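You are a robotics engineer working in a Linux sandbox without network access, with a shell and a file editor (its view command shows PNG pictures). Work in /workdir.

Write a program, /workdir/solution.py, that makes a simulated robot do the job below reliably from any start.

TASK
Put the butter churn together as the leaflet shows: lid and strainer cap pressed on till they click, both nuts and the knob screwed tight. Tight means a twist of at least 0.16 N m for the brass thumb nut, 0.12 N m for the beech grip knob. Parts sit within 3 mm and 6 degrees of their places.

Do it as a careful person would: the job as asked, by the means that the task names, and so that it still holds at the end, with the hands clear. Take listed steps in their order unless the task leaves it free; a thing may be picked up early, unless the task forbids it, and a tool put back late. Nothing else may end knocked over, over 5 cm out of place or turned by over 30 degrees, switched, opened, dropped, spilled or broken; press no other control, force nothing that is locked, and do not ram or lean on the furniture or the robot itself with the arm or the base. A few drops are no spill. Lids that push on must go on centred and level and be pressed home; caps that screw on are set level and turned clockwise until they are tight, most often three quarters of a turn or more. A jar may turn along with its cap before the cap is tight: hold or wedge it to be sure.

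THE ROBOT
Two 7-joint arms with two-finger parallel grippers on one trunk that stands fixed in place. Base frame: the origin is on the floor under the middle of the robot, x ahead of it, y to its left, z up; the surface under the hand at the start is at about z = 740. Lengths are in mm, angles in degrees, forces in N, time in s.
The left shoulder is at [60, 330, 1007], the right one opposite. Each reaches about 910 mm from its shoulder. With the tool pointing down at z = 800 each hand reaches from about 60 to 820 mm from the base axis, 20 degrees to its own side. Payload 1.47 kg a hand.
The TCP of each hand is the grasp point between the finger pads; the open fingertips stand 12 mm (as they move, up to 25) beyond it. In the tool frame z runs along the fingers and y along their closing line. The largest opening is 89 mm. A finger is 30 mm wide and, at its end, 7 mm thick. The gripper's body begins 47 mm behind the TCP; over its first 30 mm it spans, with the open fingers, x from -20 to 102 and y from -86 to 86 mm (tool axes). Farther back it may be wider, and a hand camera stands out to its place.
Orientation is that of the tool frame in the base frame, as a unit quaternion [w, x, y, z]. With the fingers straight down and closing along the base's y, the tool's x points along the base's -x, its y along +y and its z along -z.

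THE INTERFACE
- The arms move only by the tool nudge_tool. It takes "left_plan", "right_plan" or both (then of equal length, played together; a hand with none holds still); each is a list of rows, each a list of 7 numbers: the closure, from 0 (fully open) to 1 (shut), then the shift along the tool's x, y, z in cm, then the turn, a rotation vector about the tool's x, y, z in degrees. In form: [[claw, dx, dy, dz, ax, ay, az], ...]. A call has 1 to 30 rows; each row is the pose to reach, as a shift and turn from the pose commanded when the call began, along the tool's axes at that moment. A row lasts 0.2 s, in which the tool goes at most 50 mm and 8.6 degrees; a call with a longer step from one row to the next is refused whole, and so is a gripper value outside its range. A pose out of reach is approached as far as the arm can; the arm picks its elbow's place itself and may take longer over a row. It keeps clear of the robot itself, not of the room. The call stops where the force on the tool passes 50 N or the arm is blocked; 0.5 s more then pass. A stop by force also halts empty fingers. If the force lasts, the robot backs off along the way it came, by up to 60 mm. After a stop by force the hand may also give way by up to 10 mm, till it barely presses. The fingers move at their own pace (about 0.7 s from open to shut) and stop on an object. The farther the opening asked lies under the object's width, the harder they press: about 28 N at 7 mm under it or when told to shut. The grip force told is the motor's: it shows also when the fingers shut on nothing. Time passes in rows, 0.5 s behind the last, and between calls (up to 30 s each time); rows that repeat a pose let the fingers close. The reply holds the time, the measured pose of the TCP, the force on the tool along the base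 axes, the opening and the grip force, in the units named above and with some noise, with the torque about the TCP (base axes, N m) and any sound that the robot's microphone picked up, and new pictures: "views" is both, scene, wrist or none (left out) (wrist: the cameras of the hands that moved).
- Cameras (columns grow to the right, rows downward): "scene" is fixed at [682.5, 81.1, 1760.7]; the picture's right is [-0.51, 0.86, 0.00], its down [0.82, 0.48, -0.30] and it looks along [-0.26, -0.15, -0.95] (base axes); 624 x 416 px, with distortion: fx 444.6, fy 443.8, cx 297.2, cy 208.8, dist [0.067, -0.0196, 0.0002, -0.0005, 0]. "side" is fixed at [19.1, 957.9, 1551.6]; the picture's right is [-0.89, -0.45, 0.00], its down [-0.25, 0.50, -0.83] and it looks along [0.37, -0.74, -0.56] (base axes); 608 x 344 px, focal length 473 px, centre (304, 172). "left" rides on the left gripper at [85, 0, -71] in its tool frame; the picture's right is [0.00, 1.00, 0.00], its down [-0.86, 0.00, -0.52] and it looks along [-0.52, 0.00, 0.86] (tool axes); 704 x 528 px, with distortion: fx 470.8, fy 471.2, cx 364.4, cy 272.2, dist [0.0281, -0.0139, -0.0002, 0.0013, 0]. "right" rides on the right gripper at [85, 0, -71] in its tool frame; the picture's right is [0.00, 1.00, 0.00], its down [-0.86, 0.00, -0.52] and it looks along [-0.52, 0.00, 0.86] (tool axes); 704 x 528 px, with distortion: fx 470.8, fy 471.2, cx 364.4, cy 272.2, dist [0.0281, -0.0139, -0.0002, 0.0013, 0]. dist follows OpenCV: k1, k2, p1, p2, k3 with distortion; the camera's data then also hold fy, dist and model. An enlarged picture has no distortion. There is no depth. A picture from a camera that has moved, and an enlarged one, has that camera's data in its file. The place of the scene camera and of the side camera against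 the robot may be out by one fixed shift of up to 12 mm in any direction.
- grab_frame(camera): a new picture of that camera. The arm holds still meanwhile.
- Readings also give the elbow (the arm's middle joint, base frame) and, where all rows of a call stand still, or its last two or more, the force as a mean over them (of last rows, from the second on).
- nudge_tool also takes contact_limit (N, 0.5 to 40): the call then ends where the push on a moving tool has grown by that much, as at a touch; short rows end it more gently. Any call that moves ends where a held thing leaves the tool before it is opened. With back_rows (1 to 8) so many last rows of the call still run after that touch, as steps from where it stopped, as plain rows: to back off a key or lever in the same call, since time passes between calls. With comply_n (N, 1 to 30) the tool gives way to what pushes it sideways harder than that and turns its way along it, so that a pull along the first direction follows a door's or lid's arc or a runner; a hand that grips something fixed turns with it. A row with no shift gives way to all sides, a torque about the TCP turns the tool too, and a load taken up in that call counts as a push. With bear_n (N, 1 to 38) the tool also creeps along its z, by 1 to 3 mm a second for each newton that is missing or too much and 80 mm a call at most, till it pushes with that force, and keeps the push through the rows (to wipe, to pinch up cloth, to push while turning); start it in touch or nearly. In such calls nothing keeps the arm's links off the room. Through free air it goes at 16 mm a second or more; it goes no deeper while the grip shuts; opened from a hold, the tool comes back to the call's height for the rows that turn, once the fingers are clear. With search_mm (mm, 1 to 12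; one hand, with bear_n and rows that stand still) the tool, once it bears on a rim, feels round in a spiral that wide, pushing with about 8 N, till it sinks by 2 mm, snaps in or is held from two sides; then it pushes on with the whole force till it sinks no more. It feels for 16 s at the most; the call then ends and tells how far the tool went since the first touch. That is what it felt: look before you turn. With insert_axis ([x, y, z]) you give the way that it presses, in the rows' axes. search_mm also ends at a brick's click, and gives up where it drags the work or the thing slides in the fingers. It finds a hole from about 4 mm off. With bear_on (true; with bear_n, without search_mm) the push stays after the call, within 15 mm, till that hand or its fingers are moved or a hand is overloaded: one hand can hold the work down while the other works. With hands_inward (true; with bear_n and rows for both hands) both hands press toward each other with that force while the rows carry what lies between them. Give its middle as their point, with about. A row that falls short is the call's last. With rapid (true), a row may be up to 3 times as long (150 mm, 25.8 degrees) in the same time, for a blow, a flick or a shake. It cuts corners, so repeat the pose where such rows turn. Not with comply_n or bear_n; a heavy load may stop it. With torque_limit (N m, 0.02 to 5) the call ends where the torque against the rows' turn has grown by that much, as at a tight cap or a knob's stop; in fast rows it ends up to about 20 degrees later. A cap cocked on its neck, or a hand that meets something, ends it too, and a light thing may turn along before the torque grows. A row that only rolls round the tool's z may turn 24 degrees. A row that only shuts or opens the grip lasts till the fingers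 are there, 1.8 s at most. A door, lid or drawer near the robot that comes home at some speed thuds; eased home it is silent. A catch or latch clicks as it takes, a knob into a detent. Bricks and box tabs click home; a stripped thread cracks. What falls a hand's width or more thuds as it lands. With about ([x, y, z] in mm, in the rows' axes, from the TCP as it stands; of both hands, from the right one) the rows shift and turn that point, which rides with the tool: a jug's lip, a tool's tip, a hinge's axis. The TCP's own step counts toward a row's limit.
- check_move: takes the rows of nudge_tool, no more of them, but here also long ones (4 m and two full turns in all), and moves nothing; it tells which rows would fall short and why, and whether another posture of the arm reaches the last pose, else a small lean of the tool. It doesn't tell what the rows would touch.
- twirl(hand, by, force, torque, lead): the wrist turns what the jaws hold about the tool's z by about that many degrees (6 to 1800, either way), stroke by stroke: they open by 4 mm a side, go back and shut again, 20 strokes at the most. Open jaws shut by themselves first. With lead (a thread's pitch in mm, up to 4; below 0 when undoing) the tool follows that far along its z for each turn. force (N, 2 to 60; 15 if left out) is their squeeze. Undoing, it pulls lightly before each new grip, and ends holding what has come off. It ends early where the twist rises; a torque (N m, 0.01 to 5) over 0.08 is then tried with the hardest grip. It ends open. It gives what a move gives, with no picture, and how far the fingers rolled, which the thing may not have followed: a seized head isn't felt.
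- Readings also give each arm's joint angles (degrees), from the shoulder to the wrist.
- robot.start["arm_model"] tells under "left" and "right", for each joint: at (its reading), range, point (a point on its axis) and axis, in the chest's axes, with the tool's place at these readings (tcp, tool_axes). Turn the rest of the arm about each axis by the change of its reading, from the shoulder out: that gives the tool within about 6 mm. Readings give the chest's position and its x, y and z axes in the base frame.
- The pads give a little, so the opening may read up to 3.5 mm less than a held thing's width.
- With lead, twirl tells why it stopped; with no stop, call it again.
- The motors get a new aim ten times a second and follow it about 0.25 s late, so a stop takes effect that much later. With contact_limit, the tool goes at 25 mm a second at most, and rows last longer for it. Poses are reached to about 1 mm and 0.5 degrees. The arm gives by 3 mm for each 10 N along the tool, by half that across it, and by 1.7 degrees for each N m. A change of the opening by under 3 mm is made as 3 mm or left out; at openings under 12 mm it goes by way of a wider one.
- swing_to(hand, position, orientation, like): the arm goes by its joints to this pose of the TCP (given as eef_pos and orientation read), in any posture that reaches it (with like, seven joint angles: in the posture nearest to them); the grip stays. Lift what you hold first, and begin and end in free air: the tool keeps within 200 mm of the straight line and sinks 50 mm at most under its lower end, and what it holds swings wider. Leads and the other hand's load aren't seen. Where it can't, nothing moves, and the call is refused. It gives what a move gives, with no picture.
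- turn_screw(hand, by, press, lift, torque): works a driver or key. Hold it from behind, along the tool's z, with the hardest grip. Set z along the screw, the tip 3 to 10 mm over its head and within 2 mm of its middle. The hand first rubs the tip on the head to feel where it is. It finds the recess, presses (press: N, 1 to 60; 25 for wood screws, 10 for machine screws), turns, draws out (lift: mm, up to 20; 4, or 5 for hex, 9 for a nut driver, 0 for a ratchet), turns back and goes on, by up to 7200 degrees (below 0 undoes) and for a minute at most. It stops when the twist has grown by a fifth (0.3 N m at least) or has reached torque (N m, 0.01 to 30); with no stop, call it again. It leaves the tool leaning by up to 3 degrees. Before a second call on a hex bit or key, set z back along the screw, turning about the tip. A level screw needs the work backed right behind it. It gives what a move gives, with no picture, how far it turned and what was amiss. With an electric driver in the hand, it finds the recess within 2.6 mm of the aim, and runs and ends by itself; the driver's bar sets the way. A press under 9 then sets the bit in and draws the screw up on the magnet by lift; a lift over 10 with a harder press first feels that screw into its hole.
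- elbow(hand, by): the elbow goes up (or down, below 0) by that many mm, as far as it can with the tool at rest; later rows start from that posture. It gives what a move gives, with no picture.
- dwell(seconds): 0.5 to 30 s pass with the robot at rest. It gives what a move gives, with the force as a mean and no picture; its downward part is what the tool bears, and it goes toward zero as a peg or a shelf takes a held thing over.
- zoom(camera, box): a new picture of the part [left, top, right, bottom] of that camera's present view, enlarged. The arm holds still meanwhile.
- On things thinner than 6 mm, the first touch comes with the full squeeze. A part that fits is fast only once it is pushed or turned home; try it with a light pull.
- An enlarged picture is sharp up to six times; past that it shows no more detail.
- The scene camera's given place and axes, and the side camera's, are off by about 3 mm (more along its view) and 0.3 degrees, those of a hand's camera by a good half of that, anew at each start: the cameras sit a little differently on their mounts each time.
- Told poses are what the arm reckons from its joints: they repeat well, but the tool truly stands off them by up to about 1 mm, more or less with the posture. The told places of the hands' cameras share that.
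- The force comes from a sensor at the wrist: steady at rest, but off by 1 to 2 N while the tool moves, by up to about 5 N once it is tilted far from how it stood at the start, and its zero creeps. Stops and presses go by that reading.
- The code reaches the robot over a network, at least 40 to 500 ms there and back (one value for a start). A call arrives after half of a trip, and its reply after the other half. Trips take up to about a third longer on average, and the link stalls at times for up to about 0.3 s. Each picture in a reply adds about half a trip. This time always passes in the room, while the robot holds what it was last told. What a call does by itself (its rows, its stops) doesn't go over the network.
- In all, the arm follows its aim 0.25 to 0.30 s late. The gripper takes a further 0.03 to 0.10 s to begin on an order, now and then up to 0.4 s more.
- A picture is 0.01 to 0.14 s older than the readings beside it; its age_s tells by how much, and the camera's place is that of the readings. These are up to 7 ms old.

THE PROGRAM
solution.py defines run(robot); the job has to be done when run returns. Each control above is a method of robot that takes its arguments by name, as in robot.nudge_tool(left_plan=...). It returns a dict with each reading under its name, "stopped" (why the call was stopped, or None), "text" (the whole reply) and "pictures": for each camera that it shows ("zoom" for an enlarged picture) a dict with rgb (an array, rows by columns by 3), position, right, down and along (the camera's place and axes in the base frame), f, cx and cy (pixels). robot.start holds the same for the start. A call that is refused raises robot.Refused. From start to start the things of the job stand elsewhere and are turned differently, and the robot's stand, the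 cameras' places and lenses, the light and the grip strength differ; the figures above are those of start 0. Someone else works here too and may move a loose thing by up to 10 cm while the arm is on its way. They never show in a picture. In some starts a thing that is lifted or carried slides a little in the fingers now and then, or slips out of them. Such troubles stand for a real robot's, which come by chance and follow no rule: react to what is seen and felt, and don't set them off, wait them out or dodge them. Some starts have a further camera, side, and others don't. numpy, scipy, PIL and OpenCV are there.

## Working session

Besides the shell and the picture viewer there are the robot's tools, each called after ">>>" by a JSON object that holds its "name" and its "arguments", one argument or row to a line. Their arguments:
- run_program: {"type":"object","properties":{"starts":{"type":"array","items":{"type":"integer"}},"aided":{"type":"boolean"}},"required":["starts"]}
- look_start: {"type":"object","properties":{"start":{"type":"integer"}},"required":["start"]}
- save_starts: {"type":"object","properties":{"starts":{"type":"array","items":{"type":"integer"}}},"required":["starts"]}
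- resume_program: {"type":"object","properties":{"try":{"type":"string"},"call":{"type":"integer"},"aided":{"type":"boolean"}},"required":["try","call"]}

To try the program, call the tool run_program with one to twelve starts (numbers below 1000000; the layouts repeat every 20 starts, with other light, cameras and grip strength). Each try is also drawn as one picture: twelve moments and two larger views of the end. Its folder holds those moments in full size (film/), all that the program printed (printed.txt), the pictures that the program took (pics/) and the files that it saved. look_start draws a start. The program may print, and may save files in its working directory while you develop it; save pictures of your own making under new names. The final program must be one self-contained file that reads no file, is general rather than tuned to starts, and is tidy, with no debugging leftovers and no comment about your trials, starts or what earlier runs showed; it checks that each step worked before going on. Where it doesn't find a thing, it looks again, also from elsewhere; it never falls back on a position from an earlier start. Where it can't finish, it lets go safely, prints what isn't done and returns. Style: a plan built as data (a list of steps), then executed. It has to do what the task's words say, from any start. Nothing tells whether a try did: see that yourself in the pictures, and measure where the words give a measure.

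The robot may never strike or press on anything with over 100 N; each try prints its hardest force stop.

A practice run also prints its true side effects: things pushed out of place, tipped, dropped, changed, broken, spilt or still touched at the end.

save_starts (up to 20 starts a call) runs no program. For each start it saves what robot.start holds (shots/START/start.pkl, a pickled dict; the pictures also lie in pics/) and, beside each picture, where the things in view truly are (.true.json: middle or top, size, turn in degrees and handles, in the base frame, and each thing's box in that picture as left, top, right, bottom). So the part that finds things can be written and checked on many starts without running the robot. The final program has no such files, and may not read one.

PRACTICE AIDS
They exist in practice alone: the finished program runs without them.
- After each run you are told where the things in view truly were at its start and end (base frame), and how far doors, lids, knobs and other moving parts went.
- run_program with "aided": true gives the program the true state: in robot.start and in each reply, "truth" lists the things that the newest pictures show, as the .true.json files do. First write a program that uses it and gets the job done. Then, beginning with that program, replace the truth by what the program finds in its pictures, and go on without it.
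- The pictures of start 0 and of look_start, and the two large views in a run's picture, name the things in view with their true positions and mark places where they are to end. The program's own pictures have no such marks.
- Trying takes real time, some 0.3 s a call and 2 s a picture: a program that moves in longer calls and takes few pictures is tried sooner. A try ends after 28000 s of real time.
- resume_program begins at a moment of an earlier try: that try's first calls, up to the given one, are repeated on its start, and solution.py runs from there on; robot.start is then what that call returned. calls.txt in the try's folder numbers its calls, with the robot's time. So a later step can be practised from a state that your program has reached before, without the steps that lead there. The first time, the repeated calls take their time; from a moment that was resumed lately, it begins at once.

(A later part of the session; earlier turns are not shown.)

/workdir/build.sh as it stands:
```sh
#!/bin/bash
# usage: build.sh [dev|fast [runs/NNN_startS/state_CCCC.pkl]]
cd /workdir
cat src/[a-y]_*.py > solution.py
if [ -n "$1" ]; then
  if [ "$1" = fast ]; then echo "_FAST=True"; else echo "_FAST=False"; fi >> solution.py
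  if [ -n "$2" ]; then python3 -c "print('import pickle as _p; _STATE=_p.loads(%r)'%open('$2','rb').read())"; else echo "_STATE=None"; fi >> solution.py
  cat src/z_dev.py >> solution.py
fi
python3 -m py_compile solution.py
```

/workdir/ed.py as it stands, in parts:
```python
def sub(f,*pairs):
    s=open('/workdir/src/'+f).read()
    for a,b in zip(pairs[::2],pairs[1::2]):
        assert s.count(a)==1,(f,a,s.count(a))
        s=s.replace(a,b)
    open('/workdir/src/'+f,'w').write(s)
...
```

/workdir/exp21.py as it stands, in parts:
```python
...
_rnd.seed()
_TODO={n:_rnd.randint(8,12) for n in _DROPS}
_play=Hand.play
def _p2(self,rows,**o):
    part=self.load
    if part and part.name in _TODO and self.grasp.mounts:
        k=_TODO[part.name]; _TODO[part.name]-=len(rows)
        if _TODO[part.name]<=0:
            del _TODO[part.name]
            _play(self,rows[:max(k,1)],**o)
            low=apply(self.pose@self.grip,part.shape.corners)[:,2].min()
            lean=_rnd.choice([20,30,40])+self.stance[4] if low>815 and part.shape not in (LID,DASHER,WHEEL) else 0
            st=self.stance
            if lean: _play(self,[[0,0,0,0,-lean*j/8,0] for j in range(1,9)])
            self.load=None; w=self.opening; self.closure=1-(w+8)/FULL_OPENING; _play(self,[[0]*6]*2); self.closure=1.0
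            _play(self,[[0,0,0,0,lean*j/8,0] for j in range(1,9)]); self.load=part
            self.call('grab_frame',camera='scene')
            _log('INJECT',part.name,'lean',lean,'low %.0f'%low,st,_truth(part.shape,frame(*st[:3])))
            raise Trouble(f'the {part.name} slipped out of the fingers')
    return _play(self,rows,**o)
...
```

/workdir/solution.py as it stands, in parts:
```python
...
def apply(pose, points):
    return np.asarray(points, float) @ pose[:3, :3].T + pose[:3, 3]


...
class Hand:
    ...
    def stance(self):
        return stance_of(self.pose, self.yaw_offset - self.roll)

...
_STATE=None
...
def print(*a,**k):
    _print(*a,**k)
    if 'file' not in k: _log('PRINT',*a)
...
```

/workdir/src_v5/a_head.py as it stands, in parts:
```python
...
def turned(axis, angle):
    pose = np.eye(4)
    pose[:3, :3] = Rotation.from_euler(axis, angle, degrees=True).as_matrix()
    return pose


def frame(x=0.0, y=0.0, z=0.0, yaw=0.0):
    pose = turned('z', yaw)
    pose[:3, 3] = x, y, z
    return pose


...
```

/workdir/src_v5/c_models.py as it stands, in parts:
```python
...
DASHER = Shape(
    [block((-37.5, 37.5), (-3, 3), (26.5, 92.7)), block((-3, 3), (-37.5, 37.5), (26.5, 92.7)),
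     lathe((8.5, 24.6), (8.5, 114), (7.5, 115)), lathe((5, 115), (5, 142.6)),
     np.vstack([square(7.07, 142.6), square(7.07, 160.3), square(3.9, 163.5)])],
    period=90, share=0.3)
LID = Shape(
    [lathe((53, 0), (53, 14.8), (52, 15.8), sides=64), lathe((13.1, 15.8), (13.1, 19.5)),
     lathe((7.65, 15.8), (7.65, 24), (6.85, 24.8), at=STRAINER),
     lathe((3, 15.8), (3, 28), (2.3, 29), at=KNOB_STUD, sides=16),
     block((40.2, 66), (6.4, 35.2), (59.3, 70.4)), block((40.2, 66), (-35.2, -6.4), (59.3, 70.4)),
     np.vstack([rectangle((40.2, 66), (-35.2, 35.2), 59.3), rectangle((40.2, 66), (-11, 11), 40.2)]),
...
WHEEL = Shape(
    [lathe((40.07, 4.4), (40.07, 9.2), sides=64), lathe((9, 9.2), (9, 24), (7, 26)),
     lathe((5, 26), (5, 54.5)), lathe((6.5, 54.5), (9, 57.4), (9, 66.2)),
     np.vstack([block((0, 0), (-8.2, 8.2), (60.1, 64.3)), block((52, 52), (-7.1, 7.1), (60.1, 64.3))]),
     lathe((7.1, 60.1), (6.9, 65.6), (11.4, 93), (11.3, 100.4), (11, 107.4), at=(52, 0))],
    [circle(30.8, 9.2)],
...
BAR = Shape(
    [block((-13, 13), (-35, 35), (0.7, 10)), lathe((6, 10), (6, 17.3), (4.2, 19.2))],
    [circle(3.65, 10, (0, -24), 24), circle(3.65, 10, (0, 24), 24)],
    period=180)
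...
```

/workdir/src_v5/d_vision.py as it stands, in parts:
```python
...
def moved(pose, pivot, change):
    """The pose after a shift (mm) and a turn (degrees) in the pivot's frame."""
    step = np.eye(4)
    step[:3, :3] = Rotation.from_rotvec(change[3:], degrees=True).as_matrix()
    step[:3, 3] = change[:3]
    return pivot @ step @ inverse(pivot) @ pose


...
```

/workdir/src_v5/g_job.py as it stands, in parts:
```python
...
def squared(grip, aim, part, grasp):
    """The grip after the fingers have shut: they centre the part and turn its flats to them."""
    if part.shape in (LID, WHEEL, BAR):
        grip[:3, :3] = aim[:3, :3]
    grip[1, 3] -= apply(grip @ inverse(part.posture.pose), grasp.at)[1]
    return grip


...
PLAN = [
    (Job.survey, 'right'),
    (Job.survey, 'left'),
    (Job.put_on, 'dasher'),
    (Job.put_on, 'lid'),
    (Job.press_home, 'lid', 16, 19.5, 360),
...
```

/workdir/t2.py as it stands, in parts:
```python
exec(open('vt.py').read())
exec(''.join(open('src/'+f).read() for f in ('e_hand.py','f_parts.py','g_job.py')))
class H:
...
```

>>> {"name": "run_program", "arguments": {
  "starts": [103,133,3,11,108,14],
  "aided": true
}}

```text
start 103: the program ran to its end; ended at 359 s after 182 calls; force stops 0; side effects: none; picture: runs/049_start103/film.png
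truly, at the start (base frame, mm): glass churn jar middle [519.0, 27.0, 811.0], turned -104.0 degrees; beech dasher middle [393.0, 186.0, 828.0], turned -77.0 degrees; brass washer middle [629.0, -327.0, 755.0], turned -78.0 degrees; brass pinion middle [367.0, -34.0, 748.0], turned -110.0 degrees; crank wheel middle [636.0, -176.0, 795.0], turned -94.0 degrees; red bearing bar middle [551.0, -129.0, 749.0], turned 19.0 degrees; red churn lid middle [614.0, 208.0, 786.0], turned -80.0 degrees; brass thumb nut middle [482.0, -278.0, 748.0], turned -101.0 degrees; brass thumb nut middle [531.0, -273.0, 748.0], turned -112.0 degrees; white strainer cap middle [442.0, 301.0, 748.0], turned -60.0 degrees; beech grip knob middle [514.0, 398.0, 768.0], turned -64.0 degrees; dasher block middle [393.0, 186.0, 753.0], turned -97.0 degrees; washer rest middle [629.0, -327.0, 747.0], turned -78.0 degrees
truly, at the end (base frame, mm): glass churn jar middle [519.0, 27.0, 811.0], turned -103.0 degrees; beech dasher middle [519.0, 27.0, 830.0], turned 173.0 degrees; brass washer middle [629.0, -327.0, 755.0], turned -78.0 degrees; brass pinion middle [367.0, -34.0, 748.0], turned -110.0 degrees; crank wheel middle [636.0, -176.0, 795.0], turned -94.0 degrees; red bearing bar middle [551.0, -129.0, 749.0], turned 19.0 degrees; red churn lid middle [519.0, 22.0, 917.0], turned -89.0 degrees; brass thumb nut middle [482.0, -278.0, 748.0], turned -101.0 degrees; brass thumb nut middle [531.0, -273.0, 748.0], turned -112.0 degrees; white strainer cap middle [442.0, 301.0, 748.0], turned -60.0 degrees; beech grip knob middle [514.0, 398.0, 768.0], turned -64.0 degrees; dasher block middle [392.0, 186.0, 753.0], turned -97.0 degrees; washer rest middle [629.0, -327.0, 747.0], turned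 -78.0 degrees
Trouble: the dasher cannot be made out in the fingers.
The churn is put together.

start 133: the program ran to its end; ended at 184 s after 114 calls; force stops 0; side effects: none; picture: runs/049_start133/film.png
truly, at the start (base frame, mm): glass churn jar middle [472.0, 1.0, 811.0], turned -102.0 degrees; beech dasher middle [432.0, 174.0, 828.0], turned -40.0 degrees; brass washer middle [568.0, -307.0, 755.0], turned -75.0 degrees; brass pinion middle [474.0, -162.0, 748.0], turned -82.0 degrees; crank wheel middle [612.0, -99.0, 795.0], turned -71.0 degrees; red bearing bar middle [393.0, -208.0, 749.0], turned 10.0 degrees; red churn lid middle [608.0, 239.0, 786.0], turned -86.0 degrees; brass thumb nut middle [660.0, -192.0, 748.0], turned -93.0 degrees; brass thumb nut middle [481.0, -208.0, 748.0], turned -59.0 degrees; white strainer cap middle [338.0, 229.0, 748.0], turned -78.0 degrees; beech grip knob middle [498.0, 351.0, 768.0], turned -92.0 degrees; dasher block middle [432.0, 174.0, 753.0], turned -60.0 degrees; washer rest middle [568.0, -307.0, 747.0], turned -75.0 degrees
truly, at the end (base frame, mm): glass churn jar middle [472.0, 1.0, 811.0], turned -102.0 degrees; beech dasher middle [473.0, 1.0, 830.0], turned 0.0 degrees; brass washer middle [568.0, -307.0, 755.0], turned -75.0 degrees; brass pinion middle [474.0, -162.0, 748.0], turned -82.0 degrees; crank wheel middle [612.0, -99.0, 795.0], turned -71.0 degrees; red bearing bar middle [393.0, -208.0, 749.0], turned 10.0 degrees; red churn lid middle [473.0, -4.0, 917.0], turned -88.0 degrees; brass thumb nut middle [660.0, -192.0, 748.0], turned -93.0 degrees; brass thumb nut middle [481.0, -208.0, 748.0], turned -59.0 degrees; white strainer cap middle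 [338.0, 229.0, 748.0], turned -78.0 degrees; beech grip knob middle [498.0, 351.0, 768.0], turned -92.0 degrees; dasher block middle [431.0, 174.0, 753.0], turned -60.0 degrees; washer rest middle [568.0, -307.0, 747.0], turned -75.0 degrees
The churn is put together.

start 3: the program ran to its end; ended at 224 s after 114 calls; force stops 0; side effects: none; picture: runs/049_start3/film.png
truly, at the start (base frame, mm): glass churn jar middle [519.0, 27.0, 811.0], turned -104.0 degrees; beech dasher middle [393.0, 186.0, 828.0], turned -77.0 degrees; brass washer middle [629.0, -327.0, 755.0], turned -78.0 degrees; brass pinion middle [367.0, -34.0, 748.0], turned -110.0 degrees; crank wheel middle [636.0, -176.0, 795.0], turned -94.0 degrees; red bearing bar middle [551.0, -129.0, 749.0], turned 19.0 degrees; red churn lid middle [614.0, 208.0, 786.0], turned -80.0 degrees; brass thumb nut middle [482.0, -278.0, 748.0], turned -101.0 degrees; brass thumb nut middle [531.0, -273.0, 748.0], turned -112.0 degrees; white strainer cap middle [442.0, 301.0, 748.0], turned -60.0 degrees; beech grip knob middle [514.0, 398.0, 768.0], turned -64.0 degrees; dasher block middle [393.0, 186.0, 753.0], turned -97.0 degrees; washer rest middle [629.0, -327.0, 747.0], turned -78.0 degrees
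truly, at the end (base frame, mm): glass churn jar middle [520.0, 27.0, 811.0], turned -104.0 degrees; beech dasher middle [520.0, 27.0, 830.0], turned -89.0 degrees; brass washer middle [629.0, -327.0, 755.0], turned -78.0 degrees; brass pinion middle [367.0, -34.0, 748.0], turned -110.0 degrees; crank wheel middle [636.0, -176.0, 795.0], turned -94.0 degrees; red bearing bar middle [551.0, -129.0, 749.0], turned 19.0 degrees; red churn lid middle [520.0, 22.0, 917.0], turned -89.0 degrees; brass thumb nut middle [482.0, -278.0, 748.0], turned -101.0 degrees; brass thumb nut middle [531.0, -273.0, 748.0], turned -112.0 degrees; white strainer cap middle [442.0, 301.0, 748.0], turned -60.0 degrees; beech grip knob middle [514.0, 398.0, 768.0], turned -64.0 degrees; dasher block middle [393.0, 186.0, 753.0], turned -97.0 degrees; washer rest middle [629.0, -327.0, 747.0], turned -78.0 degrees
The churn is put together.

start 11: the program ran to its end; ended at 182 s after 107 calls; force stops 0; side effects: none; picture: runs/049_start11/film.png
truly, at the start (base frame, mm): glass churn jar middle [530.0, 54.0, 811.0], turned -110.0 degrees; beech dasher middle [447.0, 209.0, 828.0], turned -95.0 degrees; brass washer middle [559.0, -300.0, 755.0], turned -105.0 degrees; brass pinion middle [471.0, -61.0, 748.0], turned -67.0 degrees; crank wheel middle [655.0, -114.0, 795.0], turned -99.0 degrees; red bearing bar middle [359.0, -128.0, 749.0], turned 15.0 degrees; red churn lid middle [613.0, 224.0, 786.0], turned -93.0 degrees; brass thumb nut middle [594.0, -240.0, 748.0], turned -98.0 degrees; brass thumb nut middle [435.0, -245.0, 748.0], turned -100.0 degrees; white strainer cap middle [437.0, 300.0, 748.0], turned -89.0 degrees; beech grip knob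 middle [653.0, 364.0, 768.0], turned -81.0 degrees; dasher block middle [447.0, 209.0, 753.0], turned -115.0 degrees; washer rest middle [559.0, -300.0, 747.0], turned -105.0 degrees
truly, at the end (base frame, mm): glass churn jar middle [530.0, 54.0, 811.0], turned -110.0 degrees; beech dasher middle [530.0, 54.0, 830.0], turned -92.0 degrees; brass washer middle [559.0, -300.0, 755.0], turned -105.0 degrees; brass pinion middle [471.0, -61.0, 748.0], turned -67.0 degrees; crank wheel middle [655.0, -114.0, 795.0], turned -99.0 degrees; red bearing bar middle [359.0, -128.0, 749.0], turned 15.0 degrees; red churn lid middle [530.0, 49.0, 917.0], turned -89.0 degrees; brass thumb nut middle [594.0, -240.0, 748.0], turned -98.0 degrees; brass thumb nut middle [435.0, -245.0, 748.0], turned -100.0 degrees; white strainer cap middle [437.0, 300.0, 748.0], turned -89.0 degrees; beech grip knob middle [653.0, 364.0, 768.0], turned -81.0 degrees; dasher block middle [447.0, 209.0, 753.0], turned -115.0 degrees; washer rest middle [559.0, -300.0, 747.0], turned -105.0 degrees
The churn is put together.

start 108: the program ran to its end; ended at 191 s after 115 calls; force stops 0; side effects: none; picture: runs/049_start108/film.png
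truly, at the start (base frame, mm): glass churn jar middle [477.0, 34.0, 811.0], turned -81.0 degrees; beech dasher middle [430.0, 229.0, 828.0], turned -98.0 degrees; brass washer middle [639.0, -344.0, 755.0], turned -65.0 degrees; brass pinion middle [435.0, -122.0, 748.0], turned -71.0 degrees; crank wheel middle [610.0, -169.0, 795.0], turned -59.0 degrees; red bearing bar middle [514.0, -129.0, 749.0], turned -10.0 degrees; red churn lid middle [596.0, 190.0, 786.0], turned -80.0 degrees; brass thumb nut middle [508.0, -265.0, 748.0], turned -73.0 degrees; brass thumb nut middle [483.0, -354.0, 748.0], turned -121.0 degrees; white strainer cap middle [534.0, 296.0, 748.0], turned -78.0 degrees; beech grip knob middle [585.0, 322.0, 768.0], turned -99.0 degrees; dasher block middle [430.0, 229.0, 753.0], turned -118.0 degrees; washer rest middle [639.0, -344.0, 747.0], turned -65.0 degrees
truly, at the end (base frame, mm): glass churn jar middle [477.0, 34.0, 811.0], turned -81.0 degrees; beech dasher middle [477.0, 34.0, 830.0], turned -87.0 degrees; brass washer middle [639.0, -344.0, 755.0], turned -65.0 degrees; brass pinion middle [435.0, -122.0, 748.0], turned -71.0 degrees; crank wheel middle [610.0, -169.0, 795.0], turned -59.0 degrees; red bearing bar middle [514.0, -129.0, 749.0], turned -10.0 degrees; red churn lid middle [477.0, 29.0, 917.0], turned -89.0 degrees; brass thumb nut middle [508.0, -265.0, 748.0], turned -73.0 degrees; brass thumb nut middle [483.0, -354.0, 748.0], turned -121.0 degrees; white strainer cap middle [534.0, 296.0, 748.0], turned -78.0 degrees; beech grip knob middle [585.0, 322.0, 768.0], turned -99.0 degrees; dasher block middle [430.0, 228.0, 753.0], turned -118.0 degrees; washer rest middle [639.0, -344.0, 747.0], turned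 -65.0 degrees
The churn is put together.

start 14: the program ran to its end; ended at 237 s after 114 calls; force stops 0; side effects: none; picture: runs/049_start14/film.png
truly, at the start (base frame, mm): glass churn jar middle [539.0, 22.0, 811.0], turned -68.0 degrees; beech dasher middle [396.0, 138.0, 828.0], turned -76.0 degrees; brass washer middle [662.0, -297.0, 755.0], turned -70.0 degrees; brass pinion middle [377.0, -32.0, 748.0], turned -84.0 degrees; crank wheel middle [520.0, -130.0, 795.0], turned -91.0 degrees; red bearing bar middle [451.0, -273.0, 749.0], turned -12.0 degrees; red churn lid middle [621.0, 202.0, 786.0], turned -95.0 degrees; brass thumb nut middle [410.0, -175.0, 748.0], turned -59.0 degrees; brass thumb nut middle [633.0, -218.0, 748.0], turned -55.0 degrees; white strainer cap middle [424.0, 345.0, 748.0], turned -105.0 degrees; beech grip knob middle [653.0, 364.0, 768.0], turned -52.0 degrees; dasher block middle [396.0, 138.0, 753.0], turned -96.0 degrees; washer rest middle [662.0, -297.0, 747.0], turned -70.0 degrees
truly, at the end (base frame, mm): glass churn jar middle [539.0, 22.0, 811.0], turned -68.0 degrees; beech dasher middle [539.0, 22.0, 830.0], turned -90.0 degrees; brass washer middle [662.0, -297.0, 755.0], turned -70.0 degrees; brass pinion middle [377.0, -32.0, 748.0], turned -84.0 degrees; crank wheel middle [520.0, -130.0, 795.0], turned -91.0 degrees; red bearing bar middle [451.0, -273.0, 749.0], turned -12.0 degrees; red churn lid middle [539.0, 17.0, 917.0], turned -90.0 degrees; brass thumb nut middle [410.0, -175.0, 748.0], turned -59.0 degrees; brass thumb nut middle [633.0, -218.0, 748.0], turned -55.0 degrees; white strainer cap middle [424.0, 345.0, 748.0], turned -105.0 degrees; beech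 grip knob middle [653.0, 364.0, 768.0], turned -52.0 degrees; dasher block middle [395.0, 138.0, 753.0], turned -96.0 degrees; washer rest middle [662.0, -297.0, 747.0], turned -70.0 degrees
The churn is put together.
```

```bash
cd /workdir; for s in 133 3 11 108 14; do echo == $s; ./lg 049_start$s 220 | awk '/STEP put_on \(.dasher/{p=1} /STEP put_on \(.lid/{p=0} p' | grep -E "grip|miss|lower_onto|took|MISS" | cut -c1-200; done; echo; ./lg 049_start103 200 | awk '/STEP put_on \(.dasher/{p=1} /STEP put_on \(.lid/{p=0} p' | grep -v "touch\[\]" | cut -c1-200
```

```text
== 133
 46 74 took dasher w 9.9 drawn [0. 0. 0.]
 51 82 grip dasher 0.85 d [0.1 -0.1 -0. ] [0. 0.3 0.1] at [-0.3 0. 24.6] w 9.9 F 25.3 [472.4 2.5 903. 91.4 0.7] TRUE [471. 0. 902. 1. 1.]
 56 94 grip dasher 0.71 d [0. -0.2 0.1] [0.2 -0.1 0.3] at [-0.3 0. 24.6] w 9.9 F 24.8 [473.1 2.6 748. 90.7 0.2] TRUE [473. 1. 748. 0. 0.]
 56 94 miss ('dasher', ([0.5, -0. , 0.6]))
 56 94 lower_onto ('dasher', True, 'off', ([0.5, -0. , 0.6]), ([473.5, 2.4, 895.7, 201. , 0.5]), ([-0.3, 0. , 0. ]))
== 3
 45 90 took dasher w 10.1 drawn [0. 0. 0.]
 50 98 grip dasher 0.72 d [0.1 -0. -0. ] [-0.1 0.2 -0.2] at [-1. 0. 24.2] w 10.1 F 23.8 [518.7 27.5 903.5 1.1 0.1] TRUE [519. 28. 904. -89. 0.]
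 55 113 grip dasher 0.47 d [0. -0. 0.] [0.1 0. -0.2] at [-1. 0. 24.2] w 10.1 F 23.9 [518.6 27.3 747.2 0.6 0.4] TRUE [520. 27. 748. -89. 0.]
 55 113 miss ('dasher', ([-0.2, 0.1, -1.1]))
 55 113 lower_onto ('dasher', True, 'off', ([-0.2, 0.1, -1.1]), ([519.8, 26. , 894.4, 150.7, -0.2]), ([0.5, 0.2, 0.2]))
== 11
 42 68 took dasher w 10.0 drawn [0. 0. 0.]
 47 76 grip dasher 0.79 d [0. 0.1 -0.1] [-0.1 0.2 -0. ] at [-0.3 -0. 24.5] w 10.0 F 23.3 [532.2 52.6 903.7 91.6 0.5] TRUE [530. 53. 902. -89. 1.]
 52 89 grip dasher 0.43 d [0.2 -0.2 0.1] [0.1 0.2 0.1] at [-0.3 -0. 24.5] w 10.0 F 24.1 [532.3 52.6 748.5 90.6 0.2] TRUE [530. 53. 748. -92. 0.]
 52 89 miss ('dasher', ([1.1, 0.4, 0.6]))
 52 89 lower_onto ('dasher', True, 'off', ([1.1, 0.4, 0.6]), ([531.8, 52.5, 896.1, 161.5, 0. ]), ([0.1, -0.7, -0.2]))
== 108
 50 81 took dasher w 9.9 drawn [0. 0. 0.]
 55 88 grip dasher 0.88 d [0.1 -0. 0.1] [0.2 0.3 -0.1] at [0.2 0. 24.1] w 9.9 F 22.5 [475.9 33.5 902.7 91.5 0.1] TRUE [474. 34. 901. -88. 0.]
 60 101 grip dasher 0.61 d [-0. -0. -0.1] [0.2 0. -0.3] at [0.2 0. 24.1] w 9.6 F 21.4 [477.8 33.1 749.4 92.2 0.2] TRUE [477. 34. 748. -87. 0.]
 60 101 miss ('dasher', ([-0.5, -0.4, 1.1]))
 60 101 lower_onto ('dasher', True, 'off', ([-0.5, -0.4, 1.1]), ([478.1, 32.7, 896.4, 171.9, -0.2]), ([-0.2, -0.1, 0.2]))
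== 14
 47 99 took dasher w 9.9 drawn [0. 0. 0.]
 52 108 grip dasher 0.76 d [0. -0.1 -0.2] [0.2 0.2 -0.2] at [-0.3 0. 24.5] w 9.9 F 24.5 [539.6 22.3 904.1 -0.7 0.3] TRUE [540. 22. 904. -91. 0.]
 57 123 grip dasher 0.56 d [-0.1 -0. -0.3] [0.1 -0.1 -0.2] at [-0.3 0. 24.5] w 9.9 F 25.1 [539.5 21.1 748.3 -0.7 0.3] TRUE [540. 22. 747. -90. 1.]
 57 123 miss ('dasher', ([1.2, -1.2, -0.3]))
 57 123 lower_onto ('dasher', True, 'off', ([1.2, -1.2, -0.3]), ([540.2, 21.5, 895.5, 148.8, 0.3]), ([0. , -0.1, 0.5]))

 39 78 STEP put_on ('dasher',)
 39 78 choose dasher tilt 0 [18.0] [391.9 186.3 894.1 163.2 0. ]
 43 87 sight dasher 0.70 [393.1 186.7 746. 13.2 0. ] TRUE [393. 186. 746. -77. 0.]
 43 87 choose dasher tilt 0 [18.0] [393.1 186.7 894. 163.2 0. ]
 46 94 sight dasher 0.67 [393. 186.6 745.7 13.2 0. ] TRUE [393. 186. 746. -77. 0.]
 47 96 took dasher w 10.0 drawn [0. 0. 0.]
 52 105 grip dasher 0.14 d [-1.8 -0.1 9.7] [0.1 -14.4 0. ] at [-0. 0. 24.9] w 7.2 F 28.3 [489.8 43.6 897.5 1.6 14.3] TRUE [506. 33. 877. -120. 12.]
 52 105 PRINT Trouble: the dasher cannot be made out in the fingers.
 57 114 found jar 0.48 [518.4 27.8 740. 1.3 0. ] TRUE [519. 27. 740. -103. 0.]
 58 114 found block 0.66 [390.9 186.5 739.9 -6.9 0. ] TRUE [392. 186. 740. -97. 0.]
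 59 114 none lid 0.23 [612.4 214.2 739.9 -79.8 0. ] 
 60 114 none lid 0.14 [637.3 -175.2 740.1 152.3 0. ] 
 61 114 none lid 0.10 [871.3 572.8 740. -32.3 0. ] 
 62 114 none lid 0.11 [875. 586.3 740. -60.3 0. ] 
 63 114 none lid 0.08 [850.2 585.1 740. 0.4 0. ] 
 64 114 found knob 0.83 [513.2 399.2 740.4 0.2 0. ] TRUE [514. 398. 740. -64. 0.]
 65 114 found strainer cap 0.97 [440.4 301.4 740.6 0.6 0. ] TRUE [442. 301. 740. -60. 0.]
 70 134 found lid 0.78 [613.9 213.9 740.3 -80.1 0. ] TRUE [613. 213.4 740. -80. 0. ]
 70 134 STEP put_on ('dasher',)
 73 140 grip dasher 0.15 d [-1.8 -0.1 10.4] [0.1 -14.5 -0. ] at [-0. 0. 24.9] w 7.2 F 28.3 [489.4 43.4 896.9 2.2 14.6] TRUE [507. 33. 876. -119. 12.]
 82 155 found jar 0.41 [519.8 27.4 740. 0.9 0. ] TRUE [519. 27. 740. -103. 0.]
 83 155 found block 0.56 [392.4 186.4 740.3 -7.1 0. ] TRUE [392. 186. 740. -97. 0.]
 84 155 found lid 0.78 [614. 214. 740.5 -80.1 0. ] TRUE [613. 213.4 740. -80. 0. ]
 85 155 found knob 0.83 [514.8 399. 740.6 1.1 0. ] TRUE [514. 398. 740. -64. 0.]
 86 155 found strainer cap 0.98 [442. 301. 740.7 -0.1 0. ] TRUE [442. 301. 740. -60. 0.]
 88 155 choose dasher tilt 0 [4.6] [551.9 17.3 914.4 168.9 -15.5]
 91 172 found dasher 0.69 0.18 0.16 [513.1 28.3 769.7 -0. 15.6] TRUE [533. 21. 756. 180. 16.]
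 91 172 choose dasher tilt 0 [2.5] [550.8 16.1 912.3 169. -15.4]
 94 180 sight dasher 0.72 [513.1 28.4 769.6 -0. 15.6] TRUE [533. 21. 756. 180. 16.]
 97 188 took dasher w 10.0 drawn [0. 0. 0.]
 101 194 grip dasher 0.35 d [-0.5 0. 10.3] [-0.1 -3.1 0. ] at [-0.1 0. 25.8] SLID w 10.0 F 28.1 [513.9 28.8 893.1 1. 3.6] TRUE [519. 23. 902. -180. 1.]
 102 194 sight jar 0.49 [519.9 27.8 740. 0.9 0. ] TRUE [519. 27. 740. -103. 0.]
 106 207 grip dasher 0.39 d [-0. 0. 0.] [-0.1 0. -0. ] at [-0.6 0. 36.1] w 10.0 F 27.6 [521.3 27.4 759.1 0.6 1.8] TRUE [521. 23. 767. 180. 3.]
 106 207 miss ('dasher', ([1.4, -0.1, 11.1]))
 110 213 grip dasher 0.37 d [-0.1 0.1 -0. ] [-0.2 -0.1 -0. ] at [-0.6 0. 36.1] w 10.0 F 27.9 [520. 28.6 759. 1.1 1.7] TRUE [520. 24. 767. -180. 2.]
 110 213 miss ('dasher', ([0.5, 1.3, 11. ]))
 114 219 grip dasher 0.39 d [-0.2 0.1 -0.1] [-0.2 -0.3 -0. ] at [-0.6 0. 36.1] w 10.0 F 27.7 [520.9 25.3 759.5 0.9 1.5] TRUE [521. 21. 768. 180. 2.]
 114 219 miss ('dasher', ([2. , -2.1, 11.4]))
 118 227 grip dasher 0.32 d [0.5 0.1 -9.1] [-0.2 0.2 -0. ] at [-0.6 0. 36.1] SLID w 10.0 F 27.9 [520.7 29.7 749.8 0.9 1.9] TRUE [519. 26. 750. 178. 1.]
 118 227 miss ('dasher', ([0.8, 1.9, 1.8]))
 119 231 lower_onto ('dasher', False, 'off', ([1.4, -0.1, 45.3]), ([519.2, 25.8, 943.2, 170. , 3. ]), ([0.3, 0. , -1.3]))
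 121 233 grip dasher 0.43 d [0.1 0.1 0. ] [-0.2 0.1 -0. ] at [-0.1 0.2 27. ] w 10.0 F 28.2 [519.7 27.2 902.8 0.9 1.7] TRUE [518. 24. 903. 177. 1.]
 122 233 sight jar 0.48 [519.7 27.6 739.8 1.1 0. ] TRUE [519. 27. 740. -103. 0.]
 126 248 grip dasher 0.29 d [-0. -0.1 -0.1] [-0.1 -0.1 -0. ] at [-0.1 0.2 27. ] w 10.0 F 27.6 [520.4 28.8 747.5 1.4 1.7] TRUE [519. 26. 747. 173. 1.]
 126 248 miss ('dasher', ([1.1, 1.4, -0.3]))
 126 248 lower_onto ('dasher', True, 'off', ([1.1, 1.4, -0.3]), ([518.4, 25.5, 897.4, 170.5, 3. ]), ([0.4, 1.2, -0.1]))
 130 254 sight jar 0.46 [519.7 27.8 740.1 0.8 0. ] TRUE [519. 27. 740. -103. 0.]
 131 254 sight dasher 0.33 [519.6 28.9 748.1 -7.7 2.3] TRUE [519. 27. 748. 173. 0.]
```

```bash
cd /workdir; cat ed.py; ls runs/048_start133/*.pkl runs/048_start103/*.pkl runs/043_start11/*.pkl; ./lr 048_start133 55 125 170 | head -50
```

```text
def sub(f,*pairs):
    s=open('/workdir/src/'+f).read()
    for a,b in zip(pairs[::2],pairs[1::2]):
        assert s.count(a)==1,(f,a,s.count(a))
        s=s.replace(a,b)
    open('/workdir/src/'+f,'w').write(s)
def between(f,a,b,new):
    s=open('/workdir/src/'+f).read(); i=s.index(a); j=s.index(b,i)
    open('/workdir/src/'+f,'w').write(s[:i]+new+s[j:])
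runs/043_start11/state_0003.pkl
runs/043_start11/state_0021.pkl
runs/043_start11/state_0034.pkl
runs/043_start11/state_0058.pkl
runs/043_start11/state_0135.pkl
runs/043_start11/state_0203.pkl
runs/043_start11/state_0274.pkl
runs/048_start103/state_0007.pkl
runs/048_start103/state_0026.pkl
runs/048_start103/state_0039.pkl
runs/048_start103/state_0126.pkl
runs/048_start103/state_0293.pkl
runs/048_start103/state_0466.pkl
runs/048_start103/state_0641.pkl
runs/048_start103/state_0829.pkl
runs/048_start103/state_0998.pkl
runs/048_start103/state_1149.pkl
runs/048_start133/state_0007.pkl
runs/048_start133/state_0027.pkl
runs/048_start133/state_0041.pkl
runs/048_start133/state_0064.pkl
runs/048_start133/state_0105.pkl
runs/048_start133/state_0153.pkl
runs/048_start133/state_0185.pkl
runs/048_start133/state_0228.pkl
runs/048_start133/state_0274.pkl
runs/048_start133/state_0298.pkl
runs/048_start133/state_0339.pkl
 58 100 grip dasher 0.82 d [-0.1 -0.1 0.1] [0.4 -0.2 -0. ] at [1. 0. 24.4] SLID w 6.8 F 25.2 [472.7 1.7 749.2 91.9 0.2] TRUE [472. 1. 748. 2.]
 58 100 miss ('dasher', ([-0. , -0.2, 1.5]))
 58 100 lower_onto ('dasher', True, 'off', ([-0. , -0.2, 1.5]), ([472.3, 1.6, 918.6, 181.8, -0.1]), ([-0.1, 0.2, 0.5]))
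 62 105 sight jar 0.52 [472.8 1.8 740.2 2.2] TRUE [472. 1. 740. -102.]
 63 105 sight dasher 0.86 [472.9 1.6 749. 91.8 0.2] TRUE [472. 1. 748. 2.]
 64 107 STEP put_on ('lid',)
 64 107 choose lid tilt 0 [18.0] [611.4 190.2 807.1 184.]
 69 114 sight lid 0.86 [608.1 244.5 740.2 -86.3] TRUE [607.6 244.5 740. -86.]
 69 114 choose lid tilt 0 [18.0] [611.5 191.5 807.6 183.7]
 72 120 sight lid 0.84 [608.2 244.5 740.3 -86.4] TRUE [607.6 244.5 740. -86.]
 73 122 took lid w 26.0 drawn [0. 0.]
 75 126 SLIP lid [611.4 191.4 1063.8 183.6 0.1] nudge_tool
 75 126 left [] the held thing left the tool; ['heard: thud'] [611.4 191.4 1063.8 183.6 0.1] F [-0.4 -0.1 -0.1] w 0.0 J [11. 19. 4. 77. -2. 84. 19.]
 75 126 PRINT Trouble: the lid slipped out of the fingers.
 80 130 found jar 0.43 [472.3 1.5 740.1 2.1] TRUE [472. 1. 740. -102.]
 81 130 found block 0.60 [431. 173.9 739.5 29.7] TRUE [432. 173. 740. -60.]
 82 130 found knob 0.83 [498.5 351.3 740.5 0.1] TRUE [498. 351. 740. -92.]
 83 130 found strainer cap 0.98 [337.5 229.8 740.4 0.9] TRUE [338. 229. 740. -78.]
 84 130 MISS lid 0.15 [472.2 1.3 870.2 46. 0.3] TRUE [704.9 151. 740. -21. 90. ]
 85 130 none lid 0.06 0.18 [274.5 469.7 740. 149.7] 
 86 130 none lid 0.06 0.13 [273.8 494.7 740. 150.1] 
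 87 130 none lid 0.10 0.09 [255.2 -200.8 740. 2.] 
 88 130 none lid 0.11 0.09 [291.8 -23.9 740.1 -93.2] 
 89 130 none lid 0.05 0.15 [323.7 -15.5 740. -147.9] 
 90 130 none lid 0.13 0.06 [256. -149.4 740.1 -2.4] 
 94 145 MISS lid 0.00 [472.3 1.5 867.7 92.1] TRUE [704.9 151. 740. -21. 90. ]
 95 145 none lid 0.11 0.19 [395.5 564.2 740. 91.5] 
 96 145 none lid 0.06 0.15 [720.3 554.9 740. 62.9] 
 97 145 none lid 0.11 0.16 [425. 564.3 740. 89.3] 
 98 145 none lid 0.06 0.17 [745.2 554.6 740. 62.5] 
 99 145 none lid 0.09 0.15 [370.9 560.2 740. 123.9] 
 100 145 none lid 0.07 0.15 [860. 559.4 740. 63.5] 
 104 157 MISS lid 0.00 [472.3 1.5 867.7 92.1] TRUE [704.9 151. 740. -21. 90. ]
 105 157 found lid 0.11 0.90 [667.2 165.1 805.9 -21.8 90. ] TRUE [704.9 151. 740. -21. 90. ]
 105 157 STEP put_on ('lid',)
 105 157 choose lid tilt 90 [-inf, 5.6] [719.2 144.3 764.3 158.2 25. ]
 108 166 found lid 0.10 0.63 0.91 0.91 0.91 [666.9 166.8 805.8 -21.6 90. ] TRUE [704.9 151. 740. -21. 90. ]
 108 166 choose lid tilt 90 [-inf, 6.0] [719. 146.2 764.2 158.4 25. ]
 111 175 PRINT Trouble: something is in the way of the left hand.
 121 188 none jar 0.00 [472.3 1.5 740.1 2.1] 
 122 188 none jar 0.14 [809.5 555. 740. 0.1] 
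 123 188 none jar 0.13 [421. 480.4 740. 0.2] 
 124 188 none jar 0.10 [564.6 478.8 740. 0.1] 
 125 188 none jar 0.10 [579.4 476.7 740. -0.] 
```

```bash
cd /workdir; python3 - <<'EOF'
from ed import *
sub('g_job.py','''    if part.shape in (LID, WHEEL, BAR):
        grip[:3, :3] = aim[:3, :3]
''','''    if part.shape in (LID, WHEEL, BAR):
        grip[:3, :3] = aim[:3, :3]
    elif part.shape is DASHER and grasp.mounts:
        grip = moved(grip, frame(), (0, 0, 0, -math.degrees(math.asin(grip[1, 2])), 0, 0))
''')
EOF
python3 - <<'EOF'
import numpy as np, math
s=open('/workdir/src/a_head.py').read()+open('/workdir/src/b_shape.py').read()+open('/workdir/src/c_models.py').read()+open('/workdir/src/d_vision.py').read()
exec(s)
grip=turned('x',3)@turned('y',180); grip[:3,3]=0,0,140
print(grip[:3,2], moved(grip, frame(), (0, 0, 0, -math.degrees(math.asin(grip[1, 2])), 0, 0))[:3,2:])
EOF
./build.sh fast runs/048_start133/state_0105.pkl; cat >> solution.py <<'EOF'
_STATE['parts']['lid']=(None,False,0,0,True)
del PLAN[2:]
EOF
```

```text
[ 1.22464680e-16  5.23359562e-02 -9.98629535e-01] [[ 1.22464680e-16  0.00000000e+00]
 [-6.99619012e-18  7.32703387e+00]
 [-1.00000000e+00  1.39808135e+02]]
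```

>>> {"name": "resume_program", "arguments": {
  "try": "048_start133",
  "call": 105,
  "aided": true
}}

```text
start 133: the program ran to its end; ended at 369 s after 116 calls; force stops 0; side effects: none; picture: runs/050_start133/film.png
truly, at the start (base frame, mm): glass churn jar middle [472.0, 1.0, 811.0], turned -102.0 degrees; beech dasher middle [432.0, 174.0, 828.0], turned -40.0 degrees; brass washer middle [568.0, -307.0, 755.0], turned -75.0 degrees; brass pinion middle [474.0, -162.0, 748.0], turned -82.0 degrees; crank wheel middle [612.0, -99.0, 795.0], turned -71.0 degrees; red bearing bar middle [393.0, -208.0, 749.0], turned 10.0 degrees; red churn lid middle [608.0, 239.0, 786.0], turned -86.0 degrees; brass thumb nut middle [660.0, -192.0, 748.0], turned -93.0 degrees; brass thumb nut middle [481.0, -208.0, 748.0], turned -59.0 degrees; white strainer cap middle [338.0, 229.0, 748.0], turned -78.0 degrees; beech grip knob middle [498.0, 351.0, 768.0], turned -92.0 degrees; dasher block middle [432.0, 174.0, 753.0], turned -60.0 degrees; washer rest middle [568.0, -307.0, 747.0], turned -75.0 degrees
truly, at the end (base frame, mm): glass churn jar middle [473.0, 1.0, 811.0], turned -102.0 degrees; beech dasher middle [473.0, 1.0, 830.0], turned 2.0 degrees; brass washer middle [568.0, -307.0, 755.0], turned -75.0 degrees; brass pinion middle [474.0, -162.0, 748.0], turned -82.0 degrees; crank wheel middle [612.0, -99.0, 795.0], turned -71.0 degrees; red bearing bar middle [393.0, -208.0, 749.0], turned 10.0 degrees; red churn lid middle [473.0, -4.0, 917.0], turned -88.0 degrees; brass thumb nut middle [660.0, -192.0, 748.0], turned -93.0 degrees; brass thumb nut middle [481.0, -208.0, 748.0], turned -59.0 degrees; white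 strainer cap middle [338.0, 229.0, 748.0], turned -78.0 degrees; beech grip knob middle [498.0, 351.0, 768.0], turned -92.0 degrees; dasher block middle [432.0, 173.0, 753.0], turned -60.0 degrees; washer rest middle [568.0, -307.0, 747.0], turned -75.0 degrees
Trouble: the lid slipped out of the fingers.
The churn is put together.
```

```bash
cd /workdir; ./lr 050_start133 0 400 170 | grep -v " none " | head -50
```

```text
 106 160 STEP put_on ('lid',)
 110 164 found jar 0.45 [472.2 0.5 740.3 2.9] TRUE [472. 1. 740. -102.]
 111 164 found block 0.78 [431.5 172.5 739.5 29.8] TRUE [432. 173. 740. -60.]
 112 164 found knob 0.84 [497.6 350. 740.6 -0.8] TRUE [498. 351. 740. -92.]
 113 164 found strainer cap 0.98 [337. 228.7 740.6 0.7] TRUE [338. 229. 740. -78.]
 114 164 MISS lid 0.12 [471.8 0.3 900.1 -24.6 0.3] TRUE [704.9 151. 740. -21. 90. ]
 125 193 MISS lid 0.12 [472.1 0.3 870.2 47. 0.2] TRUE [704.9 151. 740. -21. 90. ]
 135 214 MISS lid 0.00 [472.2 0.5 867.8 92.9] TRUE [704.9 151. 740. -21. 90. ]
 145 232 MISS lid 0.00 [472.2 0.5 867.8 92.9] TRUE [704.9 151. 740. -21. 90. ]
 146 232 found lid 0.12 0.35 0.90 0.25 [667.4 165. 806. -21.6 90. ] TRUE [704.9 151. 740. -21. 90. ]
 146 232 choose lid tilt 90 [-inf, -37.8, -inf, 18.0] [674.8 162. 871.1 248.4]
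 150 251 found lid 0.10 0.11 0.60 0.90 0.90 0.90 0.90 0.12 [666.7 166.8 806.2 -21.6 90. ] TRUE [704.9 151. 740. -21. 90. ]
 150 251 choose lid tilt 90 [-inf, -36.9, -inf, 18.0] [674.2 163.9 871.3 248.4]
 153 258 took lid w 16.1 drawn [0. 0.]
 155 262 SLIP lid [674. 164.1 984.4 248.4 -0.1] nudge_tool
 155 262 left [] the held thing left the tool; [] [674. 164.1 984.4 248.4 -0.1] F [-0.5 -0.1 -0.7] w 0.0 J [8. 35. 12. 67. -6. 79. 87.]
 155 262 PRINT Trouble: the lid slipped out of the fingers.
 164 273 found jar 0.43 [472.3 1.7 740.2 2.2] TRUE [472. 1. 740. -102.]
 165 273 found block 0.60 [430.9 174. 739.1 29.7] TRUE [432. 173. 740. -60.]
 166 273 found knob 0.85 [498.6 351.2 740.7 0.1] TRUE [498. 351. 740. -92.]
 167 273 found strainer cap 0.87 [337.7 229.8 740.6 0.8] TRUE [338. 229. 740. -78.]
 168 273 MISS lid 0.15 [472.3 1.6 870.1 46.1 0.2] TRUE [581.2 201.7 740. -29.]
 169 273 found lid 0.80 0.12 0.08 0.21 [581.5 201.9 740.3 -28.6] TRUE [581.2 201.7 740. -29.]
 169 273 STEP put_on ('lid',)
 169 273 choose lid tilt 0 [18.0] [628.1 176.5 807.7 241.4]
 172 289 found lid 0.85 0.79 0.79 0.79 0.79 0.09 0.10 0.14 [581.4 202.1 740.6 -28.7] TRUE [581.2 201.7 740. -29.]
 172 289 choose lid tilt 0 [18.0] [628. 176.6 808. 241.3]
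 175 296 sight lid 0.87 [581.4 202.1 740.6 -28.7] TRUE [581.2 201.7 740. -29.]
 176 298 took lid w 26.0 drawn [0. 0.]
 181 306 grip lid 0.80 d [0.1 0.2 4.3] [-0.6 0.7 -0. ] at [-0.3 0. 25.2] SLID w 26.0 F 25.2 [473.2 120.7 948. -87.7 0.9] TRUE [471.8 120.5 946. -88. 1. ]
 182 306 sight jar 0.48 [472.8 1.7 739.6 2.4] TRUE [472. 1. 740. -102.]
 187 320 grip lid 0.83 d [-0.1 -0. -0.2] [0.1 0. 0.1] at [-0.2 0.2 29.5] w 26.0 F 24.6 [472.2 1.8 872.2 -87.6 0.2] TRUE [471.8 1.5 871. -88.]
 187 320 miss ('lid', ([-0.6, -0. , 2.3]))
 187 320 lower_onto ('lid', True, 'off', ([-0.6, -0. , 2.3]), ([475. , -51.2, 944.2, 182.4, -0.7]), ([-0.6, 0.1, -1.9]))
 191 325 sight lid 0.85 [472.5 2. 871.9 -87.6] TRUE [471.8 1.5 871. -88.]
 192 326 STEP press_home ('lid', 16, 19.5, 360)
 210 352 left [] ['heard: snap'] [474.6 0.4 915.5 272.5 -0.3] F [-7.1 5. 22.4] w 12.4 J [24. 15. 16. 108. -5. 58. 134.]
 213 355 sight lid 0.87 [472.5 1.8 870.8 -87.8 0.2] TRUE [472.8 1.5 870. -88.]
 221 369 PRINT The churn is put together.
```

View /workdir/runs/050_start133/film.png

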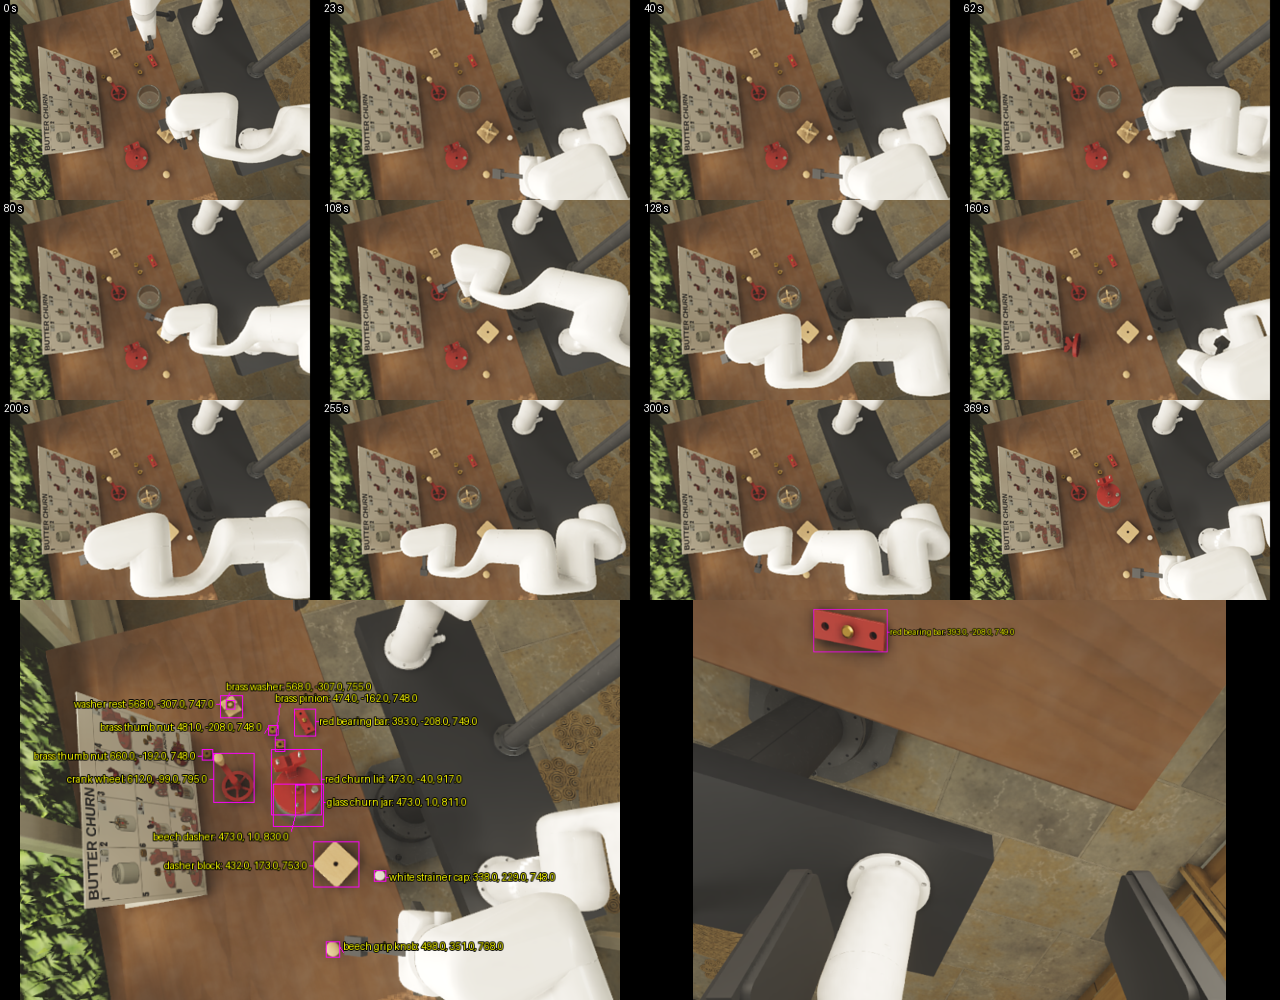

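```bash
cd /workdir; python3 - <<'EOF'
s=open('exp21.py').read()
s=s.replace("_TODO={n:_rnd.randint(8,12) for n in _DROPS}","_TODO={n:_rnd.randint(*_ROWS.get(n,(8,12))) for n in _DROPS}")
s=s.replace("lean=_rnd.choice([20,30,40])+self.stance[4] if low>815 and part.shape not in (LID,DASHER,WHEEL) else 0","lean=_rnd.choice(_LEANS.get(part.name,[20,30,40]))+self.stance[4] if low>815 else 0\n            if part.shape is LID and self.grip[0,0]*0+apply(self.grip,(0,0,0))[0]<0: lean=-lean")
open('exp22.py','w').write(s)
EOF
cat > inj.sh <<'EOF'
#!/bin/bash
# inj.sh 'python lines'
./build.sh fast $2; echo "_ROWS={};_LEANS={}" >> solution.py; echo "$1" >> solution.py; cat exp22.py >> solution.py; python3 -m py_compile solution.py
EOF
chmod +x inj.sh; ./inj.sh "_DROPS=('dasher','lid'); _ROWS={'dasher':(11,14),'lid':(9,12)}; _LEANS={'dasher':[12,-12,20],'lid':[25,35,45,-30]}; del PLAN[5:]"
```

```text
(no output)
```

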